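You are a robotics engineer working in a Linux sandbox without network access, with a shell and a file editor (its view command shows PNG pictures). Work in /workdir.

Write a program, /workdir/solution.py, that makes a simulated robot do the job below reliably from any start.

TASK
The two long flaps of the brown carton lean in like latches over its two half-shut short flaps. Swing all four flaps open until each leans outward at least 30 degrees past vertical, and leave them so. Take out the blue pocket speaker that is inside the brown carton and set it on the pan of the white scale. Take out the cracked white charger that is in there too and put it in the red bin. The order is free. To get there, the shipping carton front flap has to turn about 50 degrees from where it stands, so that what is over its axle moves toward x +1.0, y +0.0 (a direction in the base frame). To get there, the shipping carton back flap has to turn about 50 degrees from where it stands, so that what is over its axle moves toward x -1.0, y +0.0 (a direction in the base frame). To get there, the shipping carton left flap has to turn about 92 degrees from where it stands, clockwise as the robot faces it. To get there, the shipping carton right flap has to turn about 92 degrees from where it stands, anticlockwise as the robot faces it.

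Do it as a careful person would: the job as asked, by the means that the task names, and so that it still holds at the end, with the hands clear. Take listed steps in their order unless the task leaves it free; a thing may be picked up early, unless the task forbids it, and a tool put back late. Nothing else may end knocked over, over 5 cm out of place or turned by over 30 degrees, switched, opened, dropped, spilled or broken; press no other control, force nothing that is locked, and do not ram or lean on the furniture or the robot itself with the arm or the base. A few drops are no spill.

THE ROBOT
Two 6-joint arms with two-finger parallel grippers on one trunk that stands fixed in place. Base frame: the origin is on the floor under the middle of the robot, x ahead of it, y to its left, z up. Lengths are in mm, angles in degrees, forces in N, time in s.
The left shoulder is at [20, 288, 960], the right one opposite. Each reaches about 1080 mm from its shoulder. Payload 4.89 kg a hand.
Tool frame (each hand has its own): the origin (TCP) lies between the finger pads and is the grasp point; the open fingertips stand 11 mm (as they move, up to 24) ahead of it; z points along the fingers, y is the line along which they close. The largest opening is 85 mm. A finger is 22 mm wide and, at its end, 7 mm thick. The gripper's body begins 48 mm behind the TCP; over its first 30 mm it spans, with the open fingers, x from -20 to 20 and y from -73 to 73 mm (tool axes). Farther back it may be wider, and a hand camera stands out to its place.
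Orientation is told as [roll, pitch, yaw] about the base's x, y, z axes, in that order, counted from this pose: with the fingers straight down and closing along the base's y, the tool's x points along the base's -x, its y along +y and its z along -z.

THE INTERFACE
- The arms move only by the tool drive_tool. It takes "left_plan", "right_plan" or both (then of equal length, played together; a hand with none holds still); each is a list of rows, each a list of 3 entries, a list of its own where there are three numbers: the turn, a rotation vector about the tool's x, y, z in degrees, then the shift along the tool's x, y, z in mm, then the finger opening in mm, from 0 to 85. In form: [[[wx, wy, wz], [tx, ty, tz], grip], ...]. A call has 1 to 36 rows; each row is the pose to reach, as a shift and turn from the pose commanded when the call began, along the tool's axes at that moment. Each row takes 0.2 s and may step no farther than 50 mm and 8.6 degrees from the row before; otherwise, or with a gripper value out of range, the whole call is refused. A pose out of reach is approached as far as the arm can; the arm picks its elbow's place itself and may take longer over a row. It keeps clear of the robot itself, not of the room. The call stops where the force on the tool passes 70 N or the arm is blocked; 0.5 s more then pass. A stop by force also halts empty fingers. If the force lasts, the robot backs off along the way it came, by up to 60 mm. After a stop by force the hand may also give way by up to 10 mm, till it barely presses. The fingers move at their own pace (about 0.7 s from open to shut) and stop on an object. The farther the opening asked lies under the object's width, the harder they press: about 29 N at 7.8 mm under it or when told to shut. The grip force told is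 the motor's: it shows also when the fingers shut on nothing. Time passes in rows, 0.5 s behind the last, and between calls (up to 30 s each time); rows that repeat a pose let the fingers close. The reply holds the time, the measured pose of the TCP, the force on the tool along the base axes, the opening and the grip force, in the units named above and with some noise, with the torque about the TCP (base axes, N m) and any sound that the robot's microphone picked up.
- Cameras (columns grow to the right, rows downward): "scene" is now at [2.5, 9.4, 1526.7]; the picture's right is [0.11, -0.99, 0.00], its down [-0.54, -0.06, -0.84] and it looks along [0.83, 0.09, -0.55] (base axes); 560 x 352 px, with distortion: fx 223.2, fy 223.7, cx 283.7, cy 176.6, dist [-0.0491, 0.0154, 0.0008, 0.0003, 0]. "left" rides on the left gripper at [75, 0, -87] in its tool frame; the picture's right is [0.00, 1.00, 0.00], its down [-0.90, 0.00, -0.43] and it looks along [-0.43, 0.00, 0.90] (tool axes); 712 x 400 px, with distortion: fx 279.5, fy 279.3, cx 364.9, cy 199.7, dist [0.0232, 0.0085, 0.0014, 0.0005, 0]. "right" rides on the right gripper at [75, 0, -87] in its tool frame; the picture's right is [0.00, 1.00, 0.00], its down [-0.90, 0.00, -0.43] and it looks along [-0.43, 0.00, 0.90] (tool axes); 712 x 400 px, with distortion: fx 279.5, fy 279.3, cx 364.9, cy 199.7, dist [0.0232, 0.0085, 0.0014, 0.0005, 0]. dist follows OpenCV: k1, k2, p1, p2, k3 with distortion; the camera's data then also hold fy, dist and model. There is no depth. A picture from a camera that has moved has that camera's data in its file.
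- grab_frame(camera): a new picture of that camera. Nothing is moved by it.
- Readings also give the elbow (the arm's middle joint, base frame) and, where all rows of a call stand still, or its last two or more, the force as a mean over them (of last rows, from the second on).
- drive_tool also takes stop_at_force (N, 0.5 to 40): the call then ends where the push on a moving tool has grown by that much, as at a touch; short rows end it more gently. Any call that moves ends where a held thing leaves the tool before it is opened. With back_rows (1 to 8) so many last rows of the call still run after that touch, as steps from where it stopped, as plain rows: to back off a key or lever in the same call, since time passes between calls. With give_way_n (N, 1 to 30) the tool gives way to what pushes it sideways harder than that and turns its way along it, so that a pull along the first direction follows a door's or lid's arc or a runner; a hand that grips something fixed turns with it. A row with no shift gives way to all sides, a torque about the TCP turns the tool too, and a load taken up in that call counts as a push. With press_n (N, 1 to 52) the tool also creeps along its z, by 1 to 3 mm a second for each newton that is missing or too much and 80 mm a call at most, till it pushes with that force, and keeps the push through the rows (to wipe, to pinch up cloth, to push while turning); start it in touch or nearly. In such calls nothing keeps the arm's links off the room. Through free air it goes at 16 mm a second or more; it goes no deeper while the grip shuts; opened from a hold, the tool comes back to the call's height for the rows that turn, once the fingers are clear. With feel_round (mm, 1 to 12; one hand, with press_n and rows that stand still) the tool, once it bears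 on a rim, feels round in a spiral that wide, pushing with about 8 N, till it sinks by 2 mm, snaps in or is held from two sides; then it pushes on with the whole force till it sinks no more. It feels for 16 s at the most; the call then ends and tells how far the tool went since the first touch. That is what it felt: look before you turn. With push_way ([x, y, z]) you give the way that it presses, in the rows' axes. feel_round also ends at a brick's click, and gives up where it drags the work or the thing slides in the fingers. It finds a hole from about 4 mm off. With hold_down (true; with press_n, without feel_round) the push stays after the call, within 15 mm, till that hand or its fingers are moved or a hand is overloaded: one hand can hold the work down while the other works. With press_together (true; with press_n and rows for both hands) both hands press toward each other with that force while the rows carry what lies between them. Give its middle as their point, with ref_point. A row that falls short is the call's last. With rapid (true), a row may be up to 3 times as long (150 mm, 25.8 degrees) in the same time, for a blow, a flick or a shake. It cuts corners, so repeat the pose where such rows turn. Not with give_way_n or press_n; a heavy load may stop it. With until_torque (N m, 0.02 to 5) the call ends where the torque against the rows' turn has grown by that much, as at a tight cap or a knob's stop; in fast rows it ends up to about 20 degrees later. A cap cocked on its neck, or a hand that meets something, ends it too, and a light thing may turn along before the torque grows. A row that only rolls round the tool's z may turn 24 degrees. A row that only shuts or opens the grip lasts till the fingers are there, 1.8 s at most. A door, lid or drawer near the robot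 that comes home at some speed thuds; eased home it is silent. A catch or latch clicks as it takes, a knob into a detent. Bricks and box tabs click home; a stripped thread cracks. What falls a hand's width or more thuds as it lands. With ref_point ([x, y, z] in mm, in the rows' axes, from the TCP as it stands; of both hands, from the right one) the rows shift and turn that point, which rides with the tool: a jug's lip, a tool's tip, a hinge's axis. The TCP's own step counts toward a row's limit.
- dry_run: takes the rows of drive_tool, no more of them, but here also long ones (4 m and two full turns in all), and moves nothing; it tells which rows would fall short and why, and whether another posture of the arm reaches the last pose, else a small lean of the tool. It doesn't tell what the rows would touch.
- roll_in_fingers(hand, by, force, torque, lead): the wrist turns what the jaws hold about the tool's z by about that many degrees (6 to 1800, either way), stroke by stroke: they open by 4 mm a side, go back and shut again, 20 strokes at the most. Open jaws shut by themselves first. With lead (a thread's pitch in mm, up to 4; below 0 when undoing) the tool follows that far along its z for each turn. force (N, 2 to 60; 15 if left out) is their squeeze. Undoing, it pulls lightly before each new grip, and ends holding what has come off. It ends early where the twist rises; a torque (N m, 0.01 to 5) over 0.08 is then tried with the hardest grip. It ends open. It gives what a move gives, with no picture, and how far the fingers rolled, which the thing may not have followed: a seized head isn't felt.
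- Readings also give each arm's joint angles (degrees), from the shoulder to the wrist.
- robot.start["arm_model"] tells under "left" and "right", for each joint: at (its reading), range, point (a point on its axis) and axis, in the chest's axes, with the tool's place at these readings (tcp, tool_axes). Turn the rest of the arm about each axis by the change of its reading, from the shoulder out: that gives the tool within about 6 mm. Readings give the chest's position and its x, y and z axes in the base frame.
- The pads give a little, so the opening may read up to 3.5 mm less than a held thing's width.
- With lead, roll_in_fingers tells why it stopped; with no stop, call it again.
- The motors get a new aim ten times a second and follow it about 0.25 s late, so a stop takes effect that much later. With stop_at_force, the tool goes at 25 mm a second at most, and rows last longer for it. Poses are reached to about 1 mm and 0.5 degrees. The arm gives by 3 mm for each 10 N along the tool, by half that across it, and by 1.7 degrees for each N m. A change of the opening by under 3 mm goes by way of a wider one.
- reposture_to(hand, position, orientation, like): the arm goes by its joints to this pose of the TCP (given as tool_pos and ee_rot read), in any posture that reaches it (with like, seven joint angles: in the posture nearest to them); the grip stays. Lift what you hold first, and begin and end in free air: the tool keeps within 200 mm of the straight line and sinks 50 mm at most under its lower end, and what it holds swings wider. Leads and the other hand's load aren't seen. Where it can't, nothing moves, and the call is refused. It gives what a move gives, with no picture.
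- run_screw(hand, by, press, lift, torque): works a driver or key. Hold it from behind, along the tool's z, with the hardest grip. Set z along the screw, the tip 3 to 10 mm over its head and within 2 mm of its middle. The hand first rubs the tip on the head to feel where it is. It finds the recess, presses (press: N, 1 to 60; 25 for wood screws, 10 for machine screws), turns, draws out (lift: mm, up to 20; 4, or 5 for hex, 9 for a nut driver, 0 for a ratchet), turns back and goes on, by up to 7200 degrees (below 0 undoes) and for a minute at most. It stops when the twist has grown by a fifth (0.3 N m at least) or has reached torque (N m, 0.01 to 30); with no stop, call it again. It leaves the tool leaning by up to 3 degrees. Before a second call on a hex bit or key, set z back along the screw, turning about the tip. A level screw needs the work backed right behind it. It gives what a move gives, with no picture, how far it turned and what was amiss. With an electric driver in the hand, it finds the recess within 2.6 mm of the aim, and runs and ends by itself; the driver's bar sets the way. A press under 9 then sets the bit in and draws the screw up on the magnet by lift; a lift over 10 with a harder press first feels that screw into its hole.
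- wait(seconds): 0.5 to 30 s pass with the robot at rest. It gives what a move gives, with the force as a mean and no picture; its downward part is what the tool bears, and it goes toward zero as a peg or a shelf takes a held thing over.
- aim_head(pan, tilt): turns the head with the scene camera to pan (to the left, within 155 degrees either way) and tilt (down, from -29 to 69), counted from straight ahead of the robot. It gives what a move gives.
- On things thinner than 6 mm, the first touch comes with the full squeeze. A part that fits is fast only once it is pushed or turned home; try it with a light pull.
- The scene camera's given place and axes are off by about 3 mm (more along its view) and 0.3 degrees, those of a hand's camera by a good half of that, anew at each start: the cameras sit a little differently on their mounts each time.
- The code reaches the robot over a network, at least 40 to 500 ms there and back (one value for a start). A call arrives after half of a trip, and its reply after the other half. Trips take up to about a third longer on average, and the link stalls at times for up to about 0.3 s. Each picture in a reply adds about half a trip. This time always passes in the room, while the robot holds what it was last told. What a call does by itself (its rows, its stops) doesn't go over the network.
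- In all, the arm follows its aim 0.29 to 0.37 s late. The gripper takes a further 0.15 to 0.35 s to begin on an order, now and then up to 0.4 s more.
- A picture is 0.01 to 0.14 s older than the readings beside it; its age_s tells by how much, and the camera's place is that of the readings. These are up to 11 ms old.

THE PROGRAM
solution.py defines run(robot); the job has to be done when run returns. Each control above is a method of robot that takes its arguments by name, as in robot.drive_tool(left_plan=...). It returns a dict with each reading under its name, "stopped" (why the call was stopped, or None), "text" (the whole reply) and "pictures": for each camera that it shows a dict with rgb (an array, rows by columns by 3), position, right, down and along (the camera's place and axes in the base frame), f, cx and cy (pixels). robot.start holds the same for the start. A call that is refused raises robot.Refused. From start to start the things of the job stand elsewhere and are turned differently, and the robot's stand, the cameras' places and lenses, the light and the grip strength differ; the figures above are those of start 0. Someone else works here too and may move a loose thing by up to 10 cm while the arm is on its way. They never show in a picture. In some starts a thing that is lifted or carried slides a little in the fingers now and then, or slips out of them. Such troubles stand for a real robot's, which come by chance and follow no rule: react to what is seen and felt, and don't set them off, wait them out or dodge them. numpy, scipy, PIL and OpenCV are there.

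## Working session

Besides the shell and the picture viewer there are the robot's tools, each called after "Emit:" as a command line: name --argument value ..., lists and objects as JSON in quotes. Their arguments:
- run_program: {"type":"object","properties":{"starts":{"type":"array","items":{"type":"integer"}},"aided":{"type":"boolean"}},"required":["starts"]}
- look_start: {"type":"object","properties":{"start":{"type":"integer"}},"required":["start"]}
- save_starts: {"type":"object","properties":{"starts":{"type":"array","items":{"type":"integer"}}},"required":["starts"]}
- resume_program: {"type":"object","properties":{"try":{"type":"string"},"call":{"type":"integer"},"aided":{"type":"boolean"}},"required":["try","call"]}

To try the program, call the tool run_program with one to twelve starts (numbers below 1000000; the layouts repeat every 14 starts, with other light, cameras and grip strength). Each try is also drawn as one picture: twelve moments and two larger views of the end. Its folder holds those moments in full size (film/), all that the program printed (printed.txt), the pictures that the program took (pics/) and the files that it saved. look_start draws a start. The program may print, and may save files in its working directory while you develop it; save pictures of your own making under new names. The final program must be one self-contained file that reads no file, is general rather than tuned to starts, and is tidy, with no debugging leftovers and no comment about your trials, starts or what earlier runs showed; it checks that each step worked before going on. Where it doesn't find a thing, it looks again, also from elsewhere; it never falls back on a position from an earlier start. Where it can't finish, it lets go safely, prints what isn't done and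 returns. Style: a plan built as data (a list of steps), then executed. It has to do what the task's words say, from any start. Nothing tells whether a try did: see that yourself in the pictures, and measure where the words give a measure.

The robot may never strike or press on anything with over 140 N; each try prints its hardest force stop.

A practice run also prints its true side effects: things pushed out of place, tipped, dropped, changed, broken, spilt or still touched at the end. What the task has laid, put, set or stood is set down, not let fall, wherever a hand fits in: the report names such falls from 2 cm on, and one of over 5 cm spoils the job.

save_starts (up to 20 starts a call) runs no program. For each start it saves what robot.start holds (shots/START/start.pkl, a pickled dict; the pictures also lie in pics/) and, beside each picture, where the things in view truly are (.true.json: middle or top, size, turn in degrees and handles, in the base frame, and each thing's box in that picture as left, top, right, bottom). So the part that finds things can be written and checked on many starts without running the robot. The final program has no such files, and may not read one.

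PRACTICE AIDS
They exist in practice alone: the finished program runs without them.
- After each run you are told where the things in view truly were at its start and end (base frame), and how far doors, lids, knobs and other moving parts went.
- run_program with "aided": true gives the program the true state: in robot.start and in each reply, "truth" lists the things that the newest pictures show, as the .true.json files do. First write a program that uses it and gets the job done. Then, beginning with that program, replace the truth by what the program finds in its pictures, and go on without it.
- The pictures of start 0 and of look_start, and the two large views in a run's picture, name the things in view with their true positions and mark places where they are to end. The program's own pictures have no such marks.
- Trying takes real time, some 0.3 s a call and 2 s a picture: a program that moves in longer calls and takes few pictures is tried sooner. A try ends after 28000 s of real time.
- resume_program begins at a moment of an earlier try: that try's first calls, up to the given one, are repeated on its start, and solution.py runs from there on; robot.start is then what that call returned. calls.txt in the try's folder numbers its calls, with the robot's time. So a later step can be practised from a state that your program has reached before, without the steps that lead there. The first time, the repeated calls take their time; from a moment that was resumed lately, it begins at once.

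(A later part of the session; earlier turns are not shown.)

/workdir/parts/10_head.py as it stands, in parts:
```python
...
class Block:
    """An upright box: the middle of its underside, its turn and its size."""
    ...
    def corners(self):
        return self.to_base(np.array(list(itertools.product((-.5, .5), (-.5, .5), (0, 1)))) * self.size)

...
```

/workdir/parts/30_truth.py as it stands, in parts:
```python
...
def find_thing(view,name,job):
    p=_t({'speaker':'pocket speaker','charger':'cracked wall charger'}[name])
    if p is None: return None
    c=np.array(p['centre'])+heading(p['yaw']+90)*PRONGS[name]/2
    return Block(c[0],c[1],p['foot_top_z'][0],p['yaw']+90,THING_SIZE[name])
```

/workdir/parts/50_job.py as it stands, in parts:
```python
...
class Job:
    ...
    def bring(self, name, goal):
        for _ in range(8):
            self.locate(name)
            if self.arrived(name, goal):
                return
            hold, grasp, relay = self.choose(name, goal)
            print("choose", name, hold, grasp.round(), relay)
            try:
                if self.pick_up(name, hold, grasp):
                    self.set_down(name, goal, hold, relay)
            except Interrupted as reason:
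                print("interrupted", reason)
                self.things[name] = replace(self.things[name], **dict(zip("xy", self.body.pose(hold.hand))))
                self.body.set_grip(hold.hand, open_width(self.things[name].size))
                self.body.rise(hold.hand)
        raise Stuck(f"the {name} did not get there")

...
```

```bash
cd /workdir && cat tools/sheet.py tools/chroma.py && nproc && free -g && python -c "
import pickle,glob
for d in sorted(glob.glob('runs/*/shots.pkl')):
    s=pickle.load(open(d,'rb'))
    print(d,len(s['shots']),[(i,x['cam'],x['by'][1]+'/'+x['by'][2]) for i,x in enumerate(s['shots'])] if '19' in d else '')
s=pickle.load(open('runs/005_start19/shots.pkl','rb'))
x=s['shots'][0]
print({k:(v if k!='rgb' else v.shape) for k,v in x['pic'].items()})
for t in x['truth']: print(t)
print(x['reading'].keys())
"
```

```text
import sys,pickle,cv2,numpy as np
def sheet(ims,cols=4,w=445,h=250,out='view/a.png'):
    t=[]
    for lab,im in ims:
        im=cv2.resize(im,(w,h),interpolation=cv2.INTER_AREA); cv2.putText(im,lab,(3,14),0,.45,(0,255,255),1); t.append(im)
    while len(t)%cols: t.append(t[0]*0)
    cv2.imwrite('/workdir/'+out,np.vstack([np.hstack(t[i:i+cols]) for i in range(0,len(t),cols)]))
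if __name__=='__main__':
    S=pickle.load(open(sys.argv[1]+'/shots.pkl','rb'))['shots']
    idx=[int(a) for a in sys.argv[2:]] or range(len(S))
    big=len(idx)<=6
    sheet([(f"{i} c{S[i]['call']} {S[i]['cam']} {S[i]['by'][1]}",S[i]['pic']['rgb'][...,::-1].copy()) for i in idx],*((2,712,400) if big else (4,400,225)))
import pickle,cv2,numpy as np,glob
rows=[]
for d in sorted(glob.glob('runs/005*')):
    S=pickle.load(open(d+'/shots.pkl','rb'))['shots']
    r=[s for s in S if s['cam']=='right' and s['by'][1] in('look','pick_up')]
    if len(r)<4: continue
    row=[]
    for s in (r[1],r[3]):
        im=s['pic']['rgb'][40:340,200:530]; L=np.log(cv2.GaussianBlur(im.astype(np.float32),(0,0),1.2)+4)
        m=(L[...,0]+L[...,2])/2-L[...,1]; m-=np.median(m)
        row+=[im[...,::-1],cv2.cvtColor(np.clip(128+m*1500,0,255).astype(np.uint8),cv2.COLOR_GRAY2BGR)]
    rows.append(np.hstack(row))
cv2.imwrite('view/a.png',np.vstack(rows))
2
               total        used        free      shared  buff/cache   available
Mem:               3           0           3           0           0           3
Swap:              0           0           0Traceback (most recent call last):
  File "<string>", line 5, in <module>
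    print(d,len(s['shots']),[(i,x['cam'],x['by'][1]+'/'+x['by'][2]) for i,x in enumerate(s['shots'])] if '19' in d else '')
                ~^^^^^^^^^
TypeError: list indices must be integers or slices, not str
```

```bash
cd /workdir && python tools/sheet.py runs/005_start19
```

```text
(no output)
```

View /workdir/view/a.png

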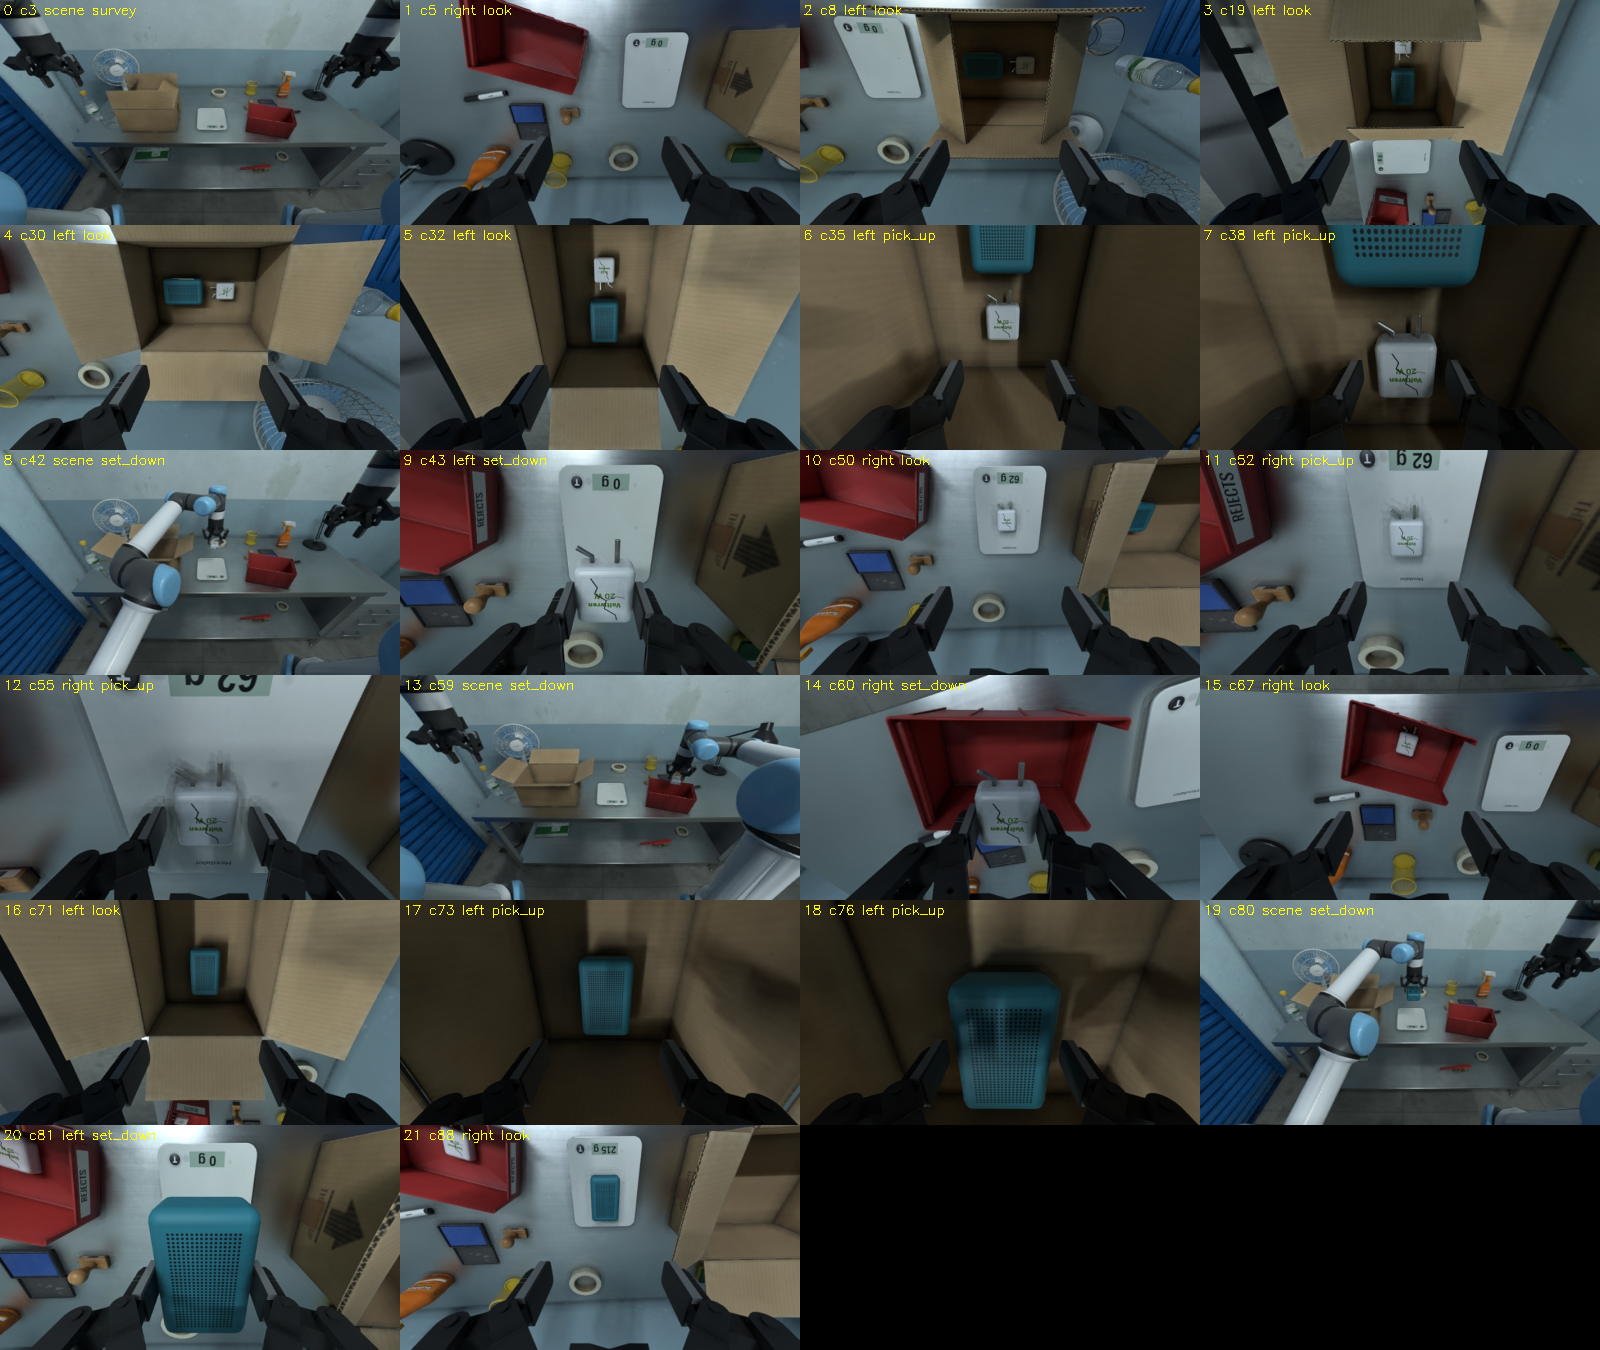

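```bash
cd /workdir && python -c "
import pickle,glob
s=pickle.load(open('runs/005_start19/shots.pkl','rb'))
x=s['shots'][0]
print({k:(v if k!='rgb' else v.shape) for k,v in x['pic'].items()})
for t in x['truth']: print(t)
print(x['reading'].keys())
"
python - <<'E'
import pickle,cv2,numpy as np,glob
ims=[]
for d in sorted(glob.glob('/workdir/runs/00[45]*')):
    S=pickle.load(open(d+'/shots.pkl','rb'))['shots']
    ims.append(cv2.resize(S[0]['pic']['rgb'][60:260,100:460,::-1],None,fx=2,fy=2,interpolation=cv2.INTER_CUBIC))
ims.append(ims[0]*0)
cv2.imwrite('/workdir/view/a.png',np.vstack([np.hstack(ims[i:i+2]) for i in range(0,8,2)]))
E
```

```text
{'position': array([-1.0000e-01, -0.0000e+00,  1.5184e+03]), 'right': array([ 0., -1.,  0.]), 'down': array([-0.624 ,  0.    , -0.7815]), 'along': array([ 0.7815,  0.    , -0.624 ]), 'f': 229.1, 'cx': 283.7, 'cy': 176.6, 'fy': 229.7, 'dist': array([-0.0491,  0.0154,  0.0008,  0.0003,  0.    ]), 'model': 'radial', 'age_s': 0.089, 'rgb': (352, 560, 3)}
{'name': 'shipping carton front flap', 'centre': [860.0, 297.0, 1091.0], 'handles': [[857.0, 297.0, 1141.0]], 'moves': 'turns', 'axis': [0.0, 1.0, 0.0], 'pivot': [863.0, 297.0, 1035.0], 'now': -3.1, 'shut_open': [-90.0, 60.0]}
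{'name': 'shipping carton back flap', 'centre': [640.0, 297.0, 1091.0], 'handles': [[643.0, 297.0, 1141.0]], 'moves': 'turns', 'axis': [0.0, -1.0, 0.0], 'pivot': [637.0, 297.0, 1035.0], 'now': -3.1, 'shut_open': [-90.0, 60.0]}
{'name': 'shipping carton left flap', 'centre': [750.0, 184.0, 1070.0], 'handles': [[750.0, 220.0, 1106.0]], 'moves': 'turns', 'axis': [1.0, 0.0, 0.0], 'pivot': [750.0, 144.0, 1030.0], 'now': -45.3, 'shut_open': [-90.0, 60.0]}
{'name': 'shipping carton right flap', 'centre': [750.0, 410.0, 1070.0], 'handles': [[750.0, 374.0, 1106.0]], 'moves': 'turns', 'axis': [-1.0, 0.0, 0.0], 'pivot': [750.0, 450.0, 1030.0], 'now': -45.3, 'shut_open': [-90.0, 60.0]}
{'name': 'parcel scale pan', 'top': [764.0, -53.0, 878.0], 'size': [146.0, 140.0], 'yaw': -90.0}
dict_keys(['stopped', 'text', 'time', 'left_tool_pos', 'left_ee_rot', 'left_ft_force', 'left_mean force', 'left_moment', 'left_grip_width', 'left_grip_force', 'left_joint angles', 'left_elbow', 'right_tool_pos', 'right_ee_rot', 'right_ft_force', 'right_mean force', 'right_moment', 'right_grip_width', 'right_grip_force', 'right_joint angles', 'right_elbow', "right joints allow a turn about the tool's z of", 'chest position', 'chest axes', 'head pan, tilt'])
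```

View /workdir/view/a.png

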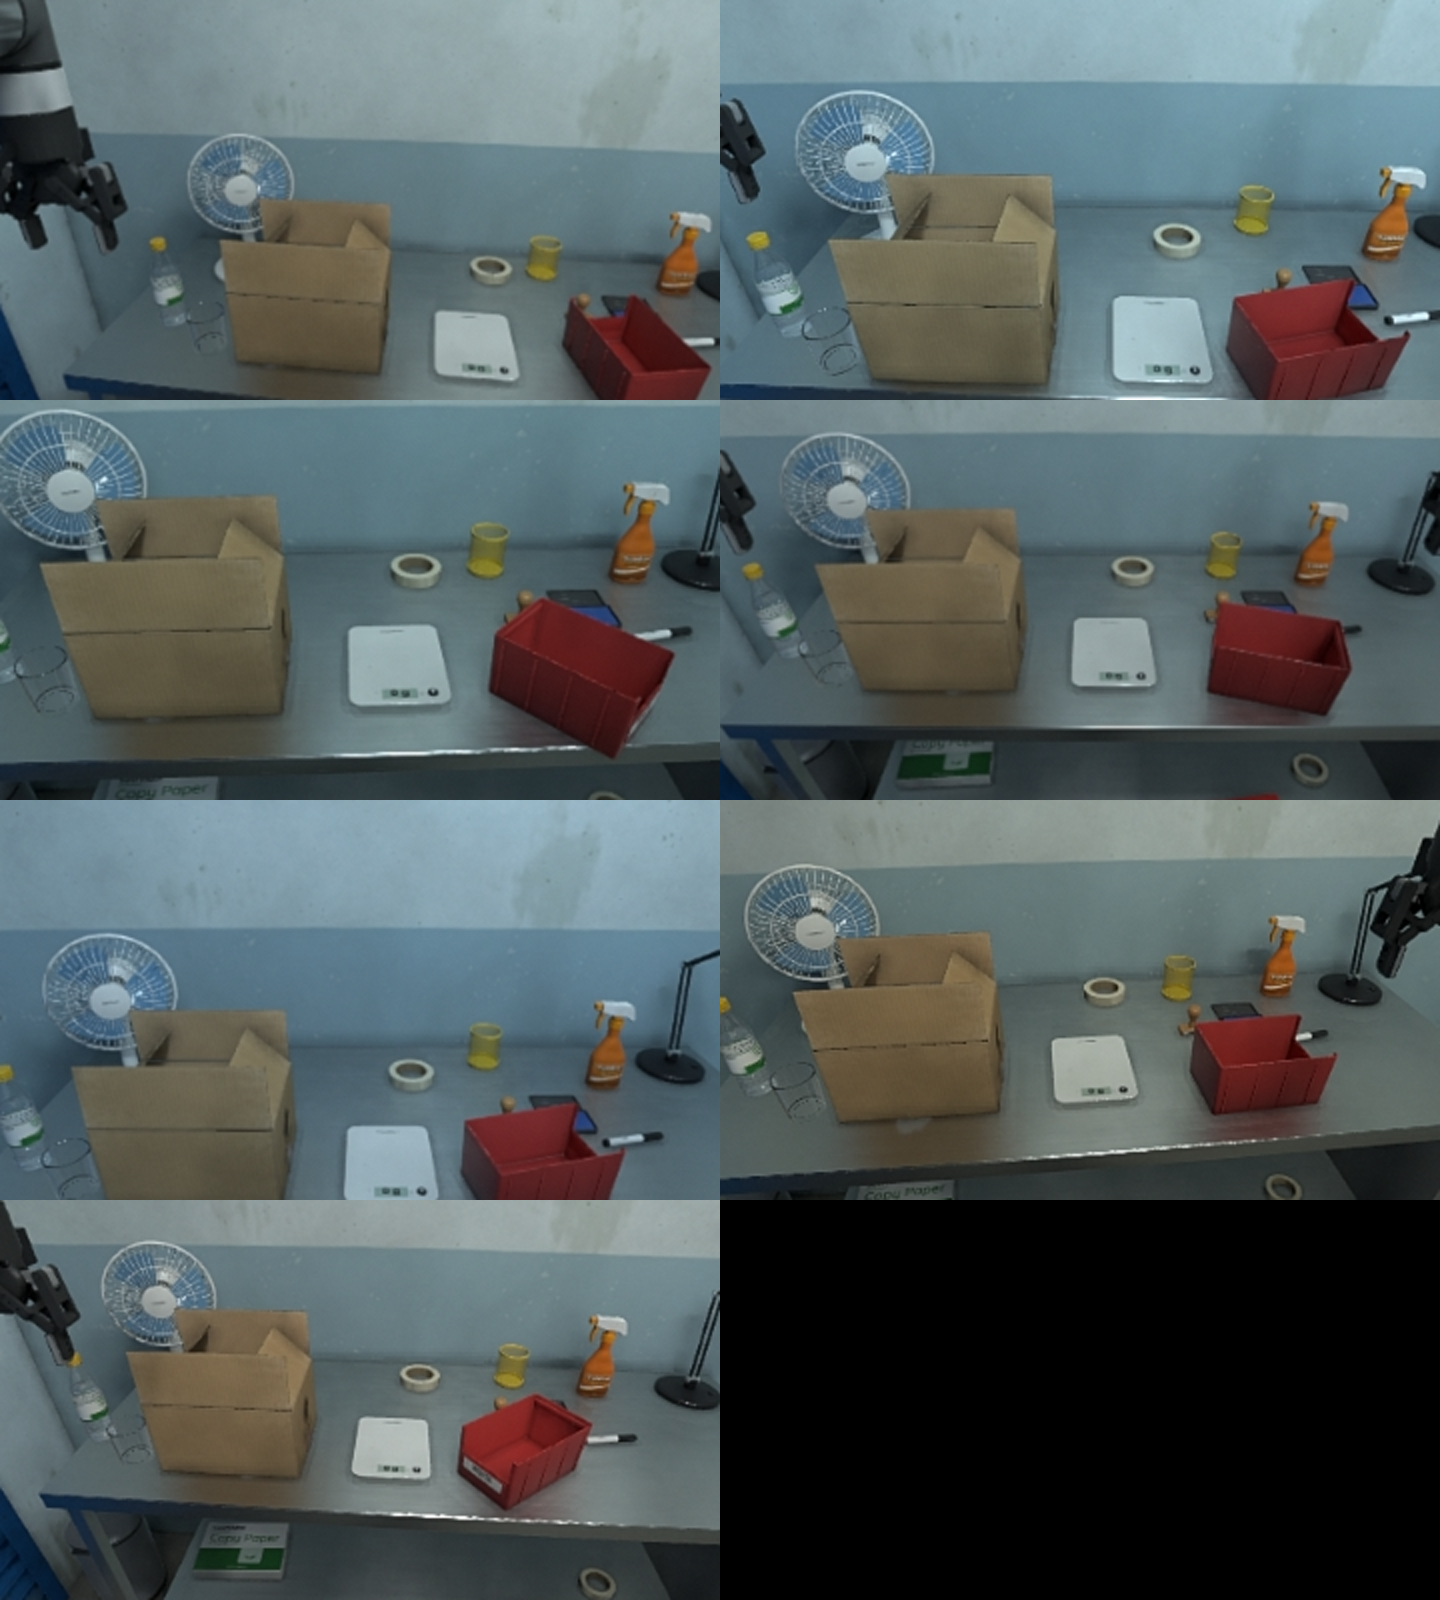

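```bash
cd /workdir && cat > tools/data.py <<'E'
import pickle,glob,sys,cv2,numpy as np
def load(parts=('10_head','20_arm','30_see')):
    g={'__name__':'sol'}
    import types; m=types.ModuleType('sol'); sys.modules['sol']=m
    exec(compile(''.join(open(f'/workdir/parts/{p}.py').read() for p in parts),'sol','exec'),m.__dict__); return m
def runs(pat='00[45]*'):
    for d in sorted(glob.glob('/workdir/runs/'+pat)):
        try: D=pickle.load(open(d+'/shots.pkl','rb'))
        except Exception: continue
        if isinstance(D,dict): yield d.split('/')[-1],D
def truth(shot): return {(t['name'],'top' if 'top' in t else 'centre'):t for t in shot['truth'] or []}
def proj(pic,P):
    K=np.array([[pic['f'],0,pic['cx']],[0,pic['fy'],pic['cy']],[0,0,1]]); R=np.array([pic['right'],pic['down'],pic['along']])
    return cv2.projectPoints((np.atleast_2d(P).astype(float)-pic['position'])@R.T,np.zeros(3),np.zeros(3),K,np.array(pic['dist']))[0][:,0]
E
python - <<'E'
import sys; sys.path.insert(0,'tools')
from data import *
rows=[]
for name,D in runs():
    row=[]
    for i,s in enumerate(D['shots']):
        t=truth(s).get(('cracked wall charger','centre'))
        if t is None or s['cam']=='scene' or s['by'][1]=='set_down' or i<5: continue
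        pic=s['pic']; c=np.array(t['centre']); p=proj(pic,c)[0]; d=(c-pic['position'])@pic['along']; r=60*pic['f']/d
        M=np.array([[100/r,0,100-p[0]*100/r],[0,100/r,100-p[1]*100/r]])
        im=cv2.warpAffine(pic['rgb'][...,::-1],M,(200,200),flags=cv2.INTER_CUBIC); cv2.putText(im,f'{name[4:]} {i}',(2,12),0,.4,(0,255,255)); row.append(im)
    row=(row+[row[0]*0]*8)[:8]; rows.append(np.hstack(row))
cv2.imwrite('view/a.png',np.vstack(rows))
E
```

```text
(no output)
```

View /workdir/view/a.png

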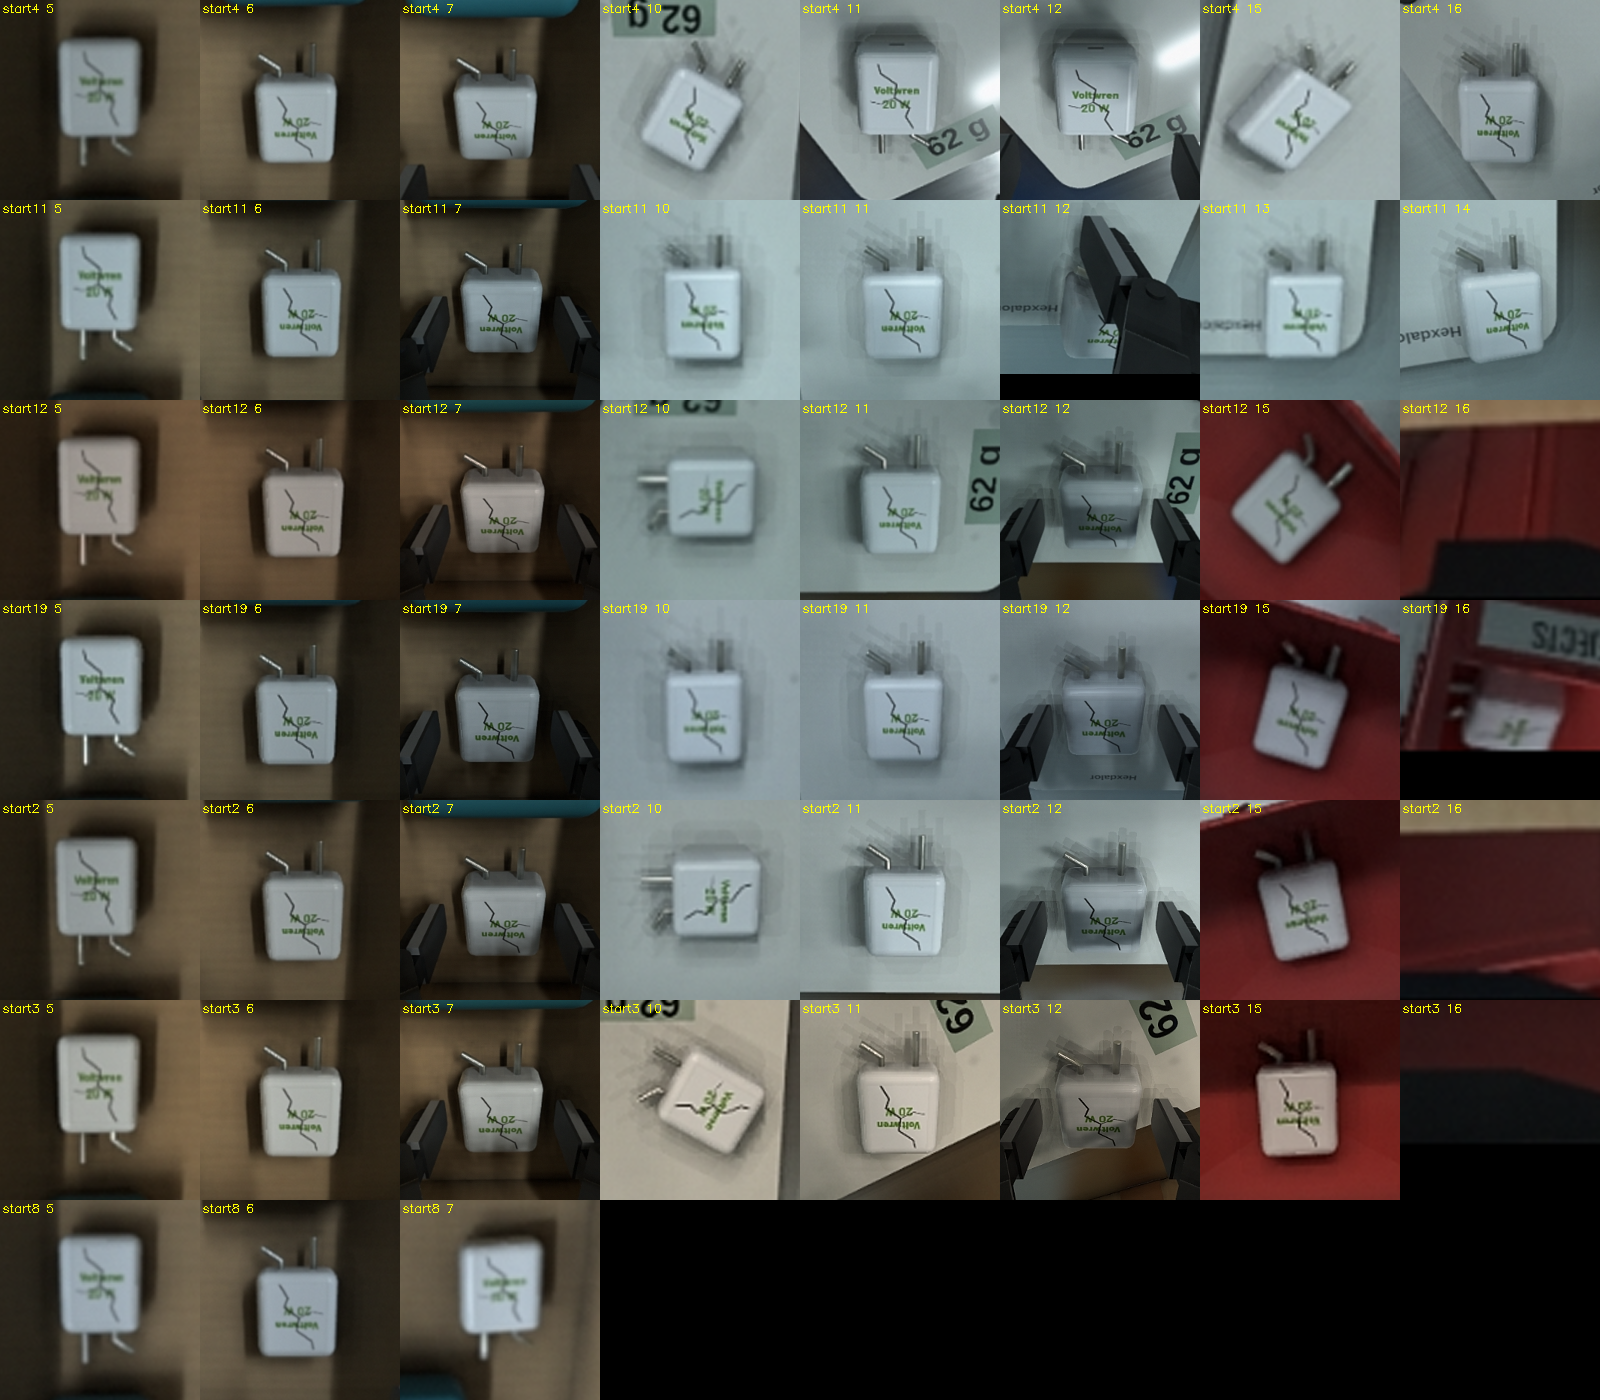

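```bash
cd /workdir && python - <<'E'
import sys; sys.path.insert(0,'tools')
from data import *
np.set_printoptions(precision=2,suppress=True,linewidth=200)
def col(pic,P):
    L=np.log(cv2.GaussianBlur(pic['rgb'].astype(np.float32),(0,0),1.5)+4); p=proj(pic,P).round().astype(int)
    ok=(p[:,0]>=0)&(p[:,0]<L.shape[1])&(p[:,1]>=0)&(p[:,1]<L.shape[0])
    if not ok.any(): return np.full(3,np.nan)
    r,g,b=L[p[ok,1],p[ok,0]].T
    return np.median([(r+g+b)/3,r-b,(r+b)/2-g],axis=1)
def med(pic):
    r,g,b=np.log(pic['rgb'].astype(np.float32)+4).reshape(-1,3).T; return np.median([(r+g+b)/3,r-b,(r+b)/2-g],axis=1)
G=np.array([(a,b,0) for a in(-1,0,1) for b in(-1,0,1)],float)
for name,D in runs():
    print(name); T={}
    for i,s in enumerate(D['shots']):
        t=truth(s); T.update(t); pic=s['pic']; o=''
        if i not in (0,1,2,5,7,10,12) and i<len(D['shots'])-6 or (s['by'][1]=='set_down'): continue
        if name[-2:] not in('t3','19','t2'): continue
        for n,k,sp,dz in (('parcel scale pan','top',55,0),('cracked wall charger','centre',12,13),('pocket speaker','centre',20,23),('reject bin','centre',40,0),('reject bin','top',40,-60),('shipping carton back flap','centre',0,0)):
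            if (n,k) in t: o+=f" {n.split()[-1]} {col(pic,np.array(t[n,k][k])+G*sp+(0,0,dz))}"
        print('  ',i,s['cam'],'med',med(pic),o)
# mean top face of charger
acc=[]
for name,D in runs():
    for i,s in enumerate(D['shots']):
        t=truth(s).get(('cracked wall charger','centre'))
        if t is None or i not in (6,11): continue
        a=np.radians(t['yaw']+90); u=np.array([np.cos(a),np.sin(a),0]); v=np.array([-u[1],u[0],0])
        c=np.array(t['centre'])+9*u; c[2]=t['foot_top_z'][1]
        X,Y=np.meshgrid(np.arange(-50,50,.25),np.arange(-40,40,.25)); p=proj(s['pic'],c+X.reshape(-1,1)*u-Y.reshape(-1,1)*v).reshape(*X.shape,2).astype(np.float32)
        im=cv2.remap(s['pic']['rgb'][...,::-1].copy(),p,None,cv2.INTER_CUBIC); im=np.clip(im*(190/np.median(im[130:190,170:230])),0,255).astype(np.uint8)
        for k in range(0,400,40): cv2.line(im,(k,0),(k,320),(0,0,255) if k==200 else(0,200,255),1); cv2.line(im,(0,k),(400,k),(0,0,255) if k==160 else(0,200,255),1)
        acc.append(im)
print(t)
cv2.imwrite('view/a.png',np.vstack([np.hstack(acc[i:i+4]) for i in (0,4,8)]))
E
```

```text
004_start4
005_start11
005_start12
005_start19
   0 scene med [ 4.45 -0.18 -0.06]  pan [ 5.1  -0.09 -0.04] flap [ 4.54  0.4  -0.08]
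   1 right med [ 4.35 -0.21 -0.05]  pan [ 5.05 -0.14 -0.03] bin [4.01 0.8  0.45] bin [3.99 0.83 0.46] flap [nan nan nan]
   2 left med [ 4.37 -0.19 -0.07]  pan [ 5.09 -0.12 -0.04] charger [ 3.88  0.25 -0.08] speaker [ 2.79 -0.61 -0.4 ] bin [2.85 0.76 0.44] flap [ 4.41  0.17 -0.06]
   5 left med [ 4.58  0.29 -0.07]  pan [ 4.62  0.3  -0.07] charger [ 5.12 -0.12 -0.03] speaker [ 4.18 -0.72 -0.23] bin [ 4.65  0.28 -0.07] flap [ 4.63  0.3  -0.08]
   7 left med [ 3.48  0.37 -0.08]  pan [nan nan nan] charger [ 4.88 -0.14 -0.03] speaker [nan nan nan] bin [nan nan nan] flap [nan nan nan]
   10 right med [ 4.41 -0.15 -0.05]  pan [ 5.03 -0.14 -0.03] charger [ 5.19 -0.17 -0.02] speaker [ 4.54  0.25 -0.06] bin [3.8  0.92 0.53] bin [4.06 0.91 0.49] flap [nan nan nan]
   12 right med [ 4.51 -0.15 -0.04]  pan [ 4.65 -0.18 -0.04] charger [ 4.66 -0.2  -0.03] bin [nan nan nan] bin [nan nan nan] flap [nan nan nan]
   16 left med [ 4.56  0.28 -0.07]  pan [ 4.59  0.29 -0.07] charger [ 4.69 -0.04  0.02] speaker [ 4.14 -0.75 -0.24] bin [ 4.25  0.27 -0.04] flap [ 4.58  0.3  -0.07]
   17 left med [ 3.66  0.4  -0.09]  pan [ 3.46  0.55 -0.11] charger [nan nan nan] speaker [ 4.08 -0.75 -0.24] bin [nan nan nan] flap [nan nan nan]
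   18 left med [ 3.57  0.38 -0.1 ]  pan [nan nan nan] charger [nan nan nan] speaker [ 4.05 -0.73 -0.24] bin [nan nan nan] flap [nan nan nan]
   21 right med [ 4.47 -0.15 -0.05]  pan [ 5.07 -0.14 -0.03] charger [ 5.06 -0.11  0.01] speaker [ 4.12 -1.   -0.32] bin [4.17 0.8  0.44] bin [4.02 0.86 0.46] flap [nan nan nan]
005_start2
   0 scene med [ 4.62 -0.3  -0.06]  pan [ 5.17 -0.2  -0.04] speaker [ 4.43  0.26 -0.08] flap [ 4.56  0.27 -0.08]
   1 right med [ 4.35 -0.15 -0.06]  pan [ 5.07 -0.08 -0.04] speaker [ 4.32  0.42 -0.09] bin [3.99 0.93 0.45] bin [3.97 0.89 0.45] flap [nan nan nan]
   2 left med [ 4.44 -0.12 -0.07]  pan [ 5.14 -0.05 -0.04] charger [ 3.95  0.32 -0.07] speaker [ 2.88 -0.54 -0.39] bin [3.37 0.65 0.35] flap [ 4.61  0.34 -0.06]
   5 left med [ 4.47  0.36 -0.07]  pan [ 4.61  0.37 -0.07] charger [ 5.04 -0.04 -0.04] speaker [ 4.15 -0.65 -0.23] bin [ 4.63  0.36 -0.06] flap [ 4.54  0.38 -0.07]
   7 left med [ 3.65  0.44 -0.08]  pan [nan nan nan] charger [ 4.99 -0.06 -0.02] speaker [nan nan nan] bin [nan nan nan] flap [nan nan nan]
   10 right med [ 4.36 -0.08 -0.06]  pan [ 5.03 -0.08 -0.04] charger [ 5.13 -0.11 -0.04] speaker [ 4.55  0.31 -0.07] bin [3.96 0.99 0.5 ] bin [3.94 0.92 0.46] flap [nan nan nan]
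   12 right med [ 4.71 -0.11 -0.05]  pan [ 4.85 -0.1  -0.04] charger [ 4.71 -0.13 -0.04] bin [nan nan nan] flap [nan nan nan]
   16 left med [ 4.55  0.36 -0.07]  pan [ 4.67  0.37 -0.07] charger [3.67 0.77 0.4 ] speaker [ 4.18 -0.66 -0.23] bin [ 4.7   0.35 -0.07] flap [ 4.57  0.38 -0.07]
   17 left med [ 3.7   0.47 -0.08]  pan [ 3.65  0.59 -0.1 ] charger [nan nan nan] speaker [ 4.21 -0.65 -0.23] bin [nan nan nan] flap [nan nan nan]
   18 left med [ 3.67  0.46 -0.09]  pan [nan nan nan] charger [nan nan nan] speaker [ 4.15 -0.68 -0.24] bin [nan nan nan] flap [nan nan nan]
   21 right med [ 4.46 -0.09 -0.06]  pan [ 5.1  -0.08 -0.04] charger [ 4.9  -0.04 -0.  ] speaker [ 4.15 -0.94 -0.34] bin [4.1  0.89 0.45] bin [4.12 0.81 0.41] flap [nan nan nan]
005_start3
   0 scene med [ 4.51 -0.06 -0.07]  pan [ 5.15  0.01 -0.05] speaker [ 4.43  0.52 -0.09] flap [ 4.54  0.53 -0.08]
   1 right med [ 4.48  0.09 -0.05]  pan [ 5.15  0.13 -0.03] speaker [ 4.41  0.65 -0.09] bin [4.1  1.21 0.48] bin [4.07 1.19 0.47] flap [nan nan nan]
   2 left med [ 4.6  -0.04 -0.07]  pan [ 5.3   0.01 -0.04] charger [ 4.04  0.39 -0.08] speaker [ 3.05 -0.44 -0.37] bin [nan nan nan] flap [ 4.75  0.49 -0.07]
   5 left med [ 4.63  0.44 -0.07]  pan [ 4.68  0.45 -0.07] charger [ 5.13  0.01 -0.03] speaker [ 4.18 -0.61 -0.24] bin [ 4.73  0.43 -0.07] flap [ 4.65  0.46 -0.08]
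   7 left med [ 3.67  0.51 -0.08]  pan [nan nan nan] charger [ 5.08  0.01 -0.03] speaker [nan nan nan] bin [nan nan nan] flap [nan nan nan]
   10 right med [ 4.46  0.14 -0.05]  pan [ 5.09  0.13 -0.03] charger [ 5.22  0.1  -0.02] speaker [ 4.11 -0.69 -0.32] bin [3.43 0.91 0.38] flap [nan nan nan]
   12 right med [ 4.42  0.11 -0.04]  pan [ 4.69  0.12 -0.04] charger [ 4.71  0.1  -0.03] bin [nan nan nan] flap [nan nan nan]
   16 left med [ 4.65  0.44 -0.07]  pan [ 4.69  0.45 -0.07] charger [ 2.96 -0.16 -0.03] speaker [ 4.17 -0.63 -0.25] bin [4.27 0.48 0.01] flap [ 4.65  0.46 -0.08]
   17 left med [ 3.82  0.51 -0.08]  pan [nan nan nan] charger [nan nan nan] speaker [ 4.11 -0.72 -0.29] bin [nan nan nan] flap [nan nan nan]
   18 left med [ 3.6   0.52 -0.11]  pan [nan nan nan] charger [nan nan nan] speaker [ 4.16 -0.75 -0.31] bin [nan nan nan] flap [nan nan nan]
   21 right med [ 4.45  0.13 -0.05]  pan [ 4.9   0.11 -0.04] charger [5.09 0.16 0.01] speaker [ 4.07 -0.69 -0.31] bin [4.16 1.24 0.5 ] bin [3.6  0.95 0.4 ] flap [nan nan nan]
005_start8
{'name': 'cracked wall charger', 'centre': [906.0, 398.0, 879.0], 'size': [46.0, 70.0, 26.0], 'yaw': 3.0, 'tilt': 0, 'foot_top_z': [866.0, 892.0]}
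```

View /workdir/view/a.png

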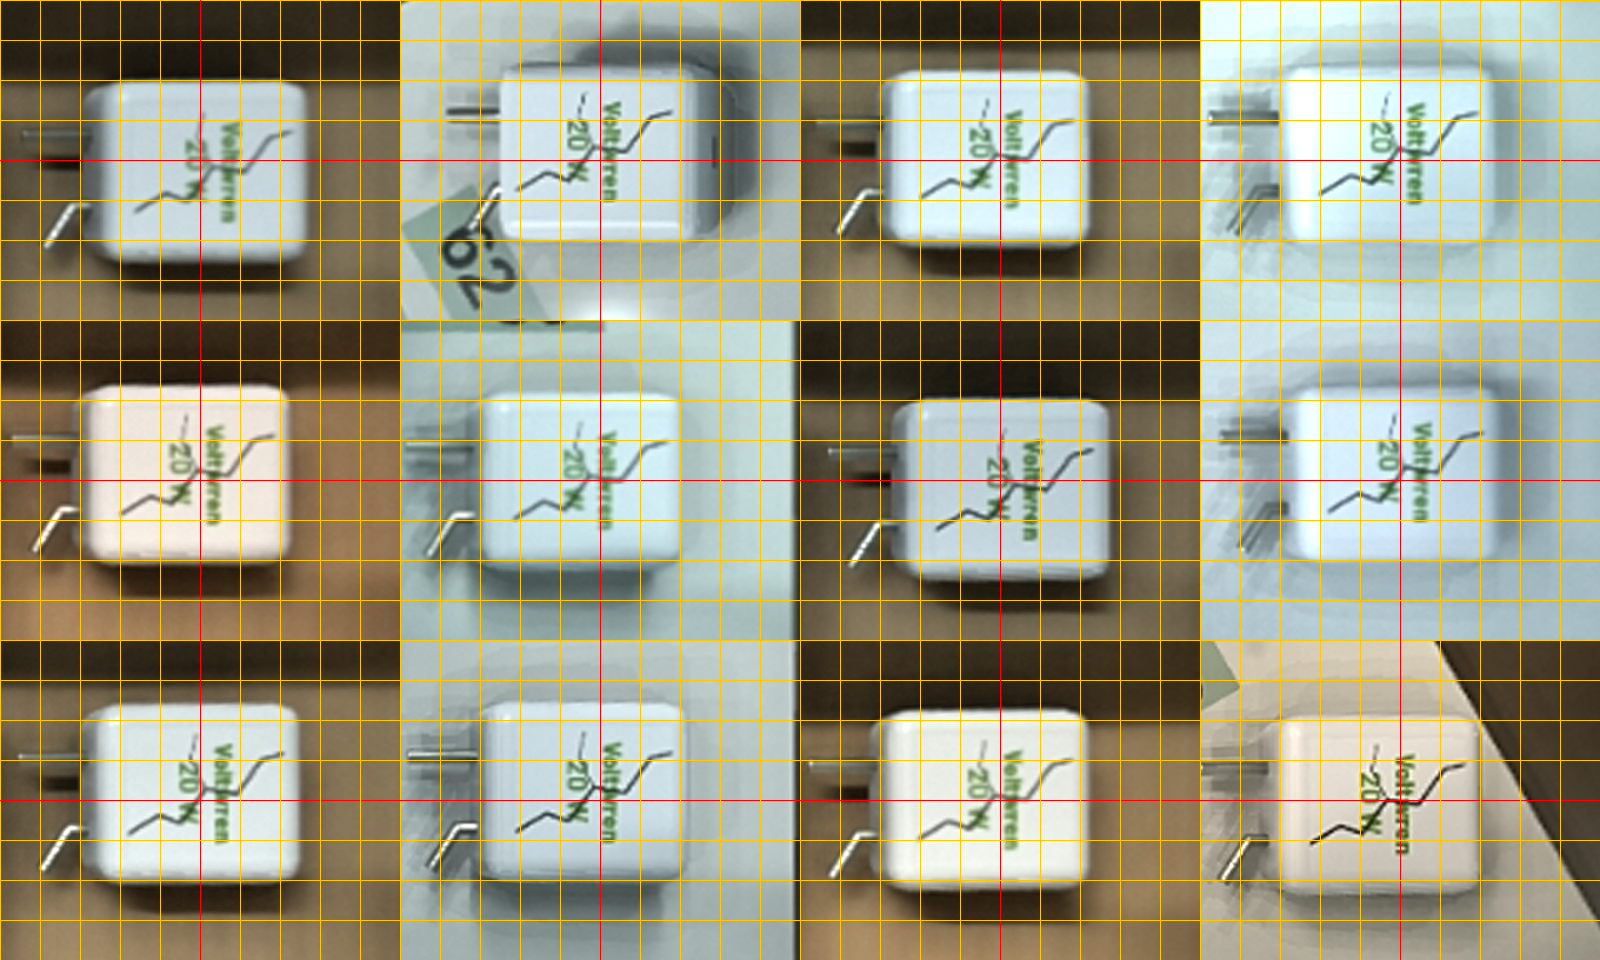

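```bash
cd /workdir && python - <<'E'
import sys; sys.path.insert(0,'tools')
from data import *
from sheet import sheet
m=load(('10_head',))
def wire(im,pic,C,col,k=2):
    for a in range(8):
        for b in (1,2,4):
            if not a&b:
                P=np.linspace(C[a],C[a|b],12)
                if ((P-pic['position'])@pic['along']).min()>20: cv2.polylines(im,[((proj(pic,P)+.5)*k).round().astype(np.int32)],False,col,1)
ims=[]
for name,D in runs():
  for i in (1,15):
    if name[-2:] not in ('t3','19','t2'): continue
    s=D['shots'][i]; t=truth(s); pic=s['pic']; im=cv2.resize(pic['rgb'][...,::-1],None,fx=2,fy=2,interpolation=cv2.INTER_CUBIC); im=cv2.convertScaleAbs(im,alpha=1.4)
    b=t['reject bin','centre']; print(b,t.get(('reject bin','top')))
    wire(im,pic,m.Block(*b['centre'][:2],860,b['yaw']+90,m.BIN_SIZE).corners(),(0,255,255))
    p=t['parcel scale pan','top']; wire(im,pic,m.Block(p['top'][0]-18,p['top'][1],860,0,m.SCALE_SIZE).corners(),(0,255,0))
    x0=150 if i==1 else 450
    ims.append(im[:520,x0:x0+900])
cv2.imwrite('view/a.png',np.vstack([np.hstack(ims[i:i+2]) for i in (0,2,4)]))
E
```

```text
{'name': 'reject bin', 'centre': [668.0, -366.0, 922.0], 'size': [150.0, 235.0, 125.0], 'yaw': 164.0, 'tilt': 0, 'foot_top_z': [860.0, 985.0], 'handles': [[700.0, -256.0, 925.0]]} {'name': 'reject bin', 'top': [668.0, -366.0, 864.0], 'size': [136.0, 221.0], 'yaw': 164.0}
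{'name': 'reject bin', 'centre': [668.0, -366.0, 922.0], 'size': [150.0, 235.0, 125.0], 'yaw': 164.0, 'tilt': 0, 'foot_top_z': [860.0, 985.0], 'handles': [[700.0, -256.0, 925.0]]} {'name': 'reject bin', 'top': [668.0, -366.0, 864.0], 'size': [136.0, 221.0], 'yaw': 164.0}
{'name': 'reject bin', 'centre': [722.0, -314.0, 922.0], 'size': [150.0, 235.0, 125.0], 'yaw': 13.0, 'tilt': 0, 'foot_top_z': [860.0, 985.0], 'handles': [[748.0, -425.0, 925.0]]} {'name': 'reject bin', 'top': [722.0, -314.0, 864.0], 'size': [136.0, 221.0], 'yaw': 13.0}
{'name': 'reject bin', 'centre': [722.0, -314.0, 922.0], 'size': [150.0, 235.0, 125.0], 'yaw': 13.0, 'tilt': 0, 'foot_top_z': [860.0, 985.0], 'handles': [[748.0, -425.0, 925.0]]} {'name': 'reject bin', 'top': [722.0, -314.0, 864.0], 'size': [136.0, 221.0], 'yaw': 13.0}
{'name': 'reject bin', 'centre': [743.0, -431.0, 922.0], 'size': [150.0, 235.0, 125.0], 'yaw': 3.0, 'tilt': 0, 'foot_top_z': [860.0, 985.0], 'handles': [[749.0, -545.0, 925.0]]} {'name': 'reject bin', 'top': [743.0, -431.0, 864.0], 'size': [136.0, 221.0], 'yaw': 3.0}
{'name': 'reject bin', 'centre': [743.0, -431.0, 922.0], 'size': [150.0, 235.0, 125.0], 'yaw': 3.0, 'tilt': 0, 'foot_top_z': [860.0, 985.0], 'handles': [[749.0, -545.0, 925.0]]} {'name': 'reject bin', 'top': [743.0, -431.0, 864.0], 'size': [136.0, 221.0], 'yaw': 3.0}
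```

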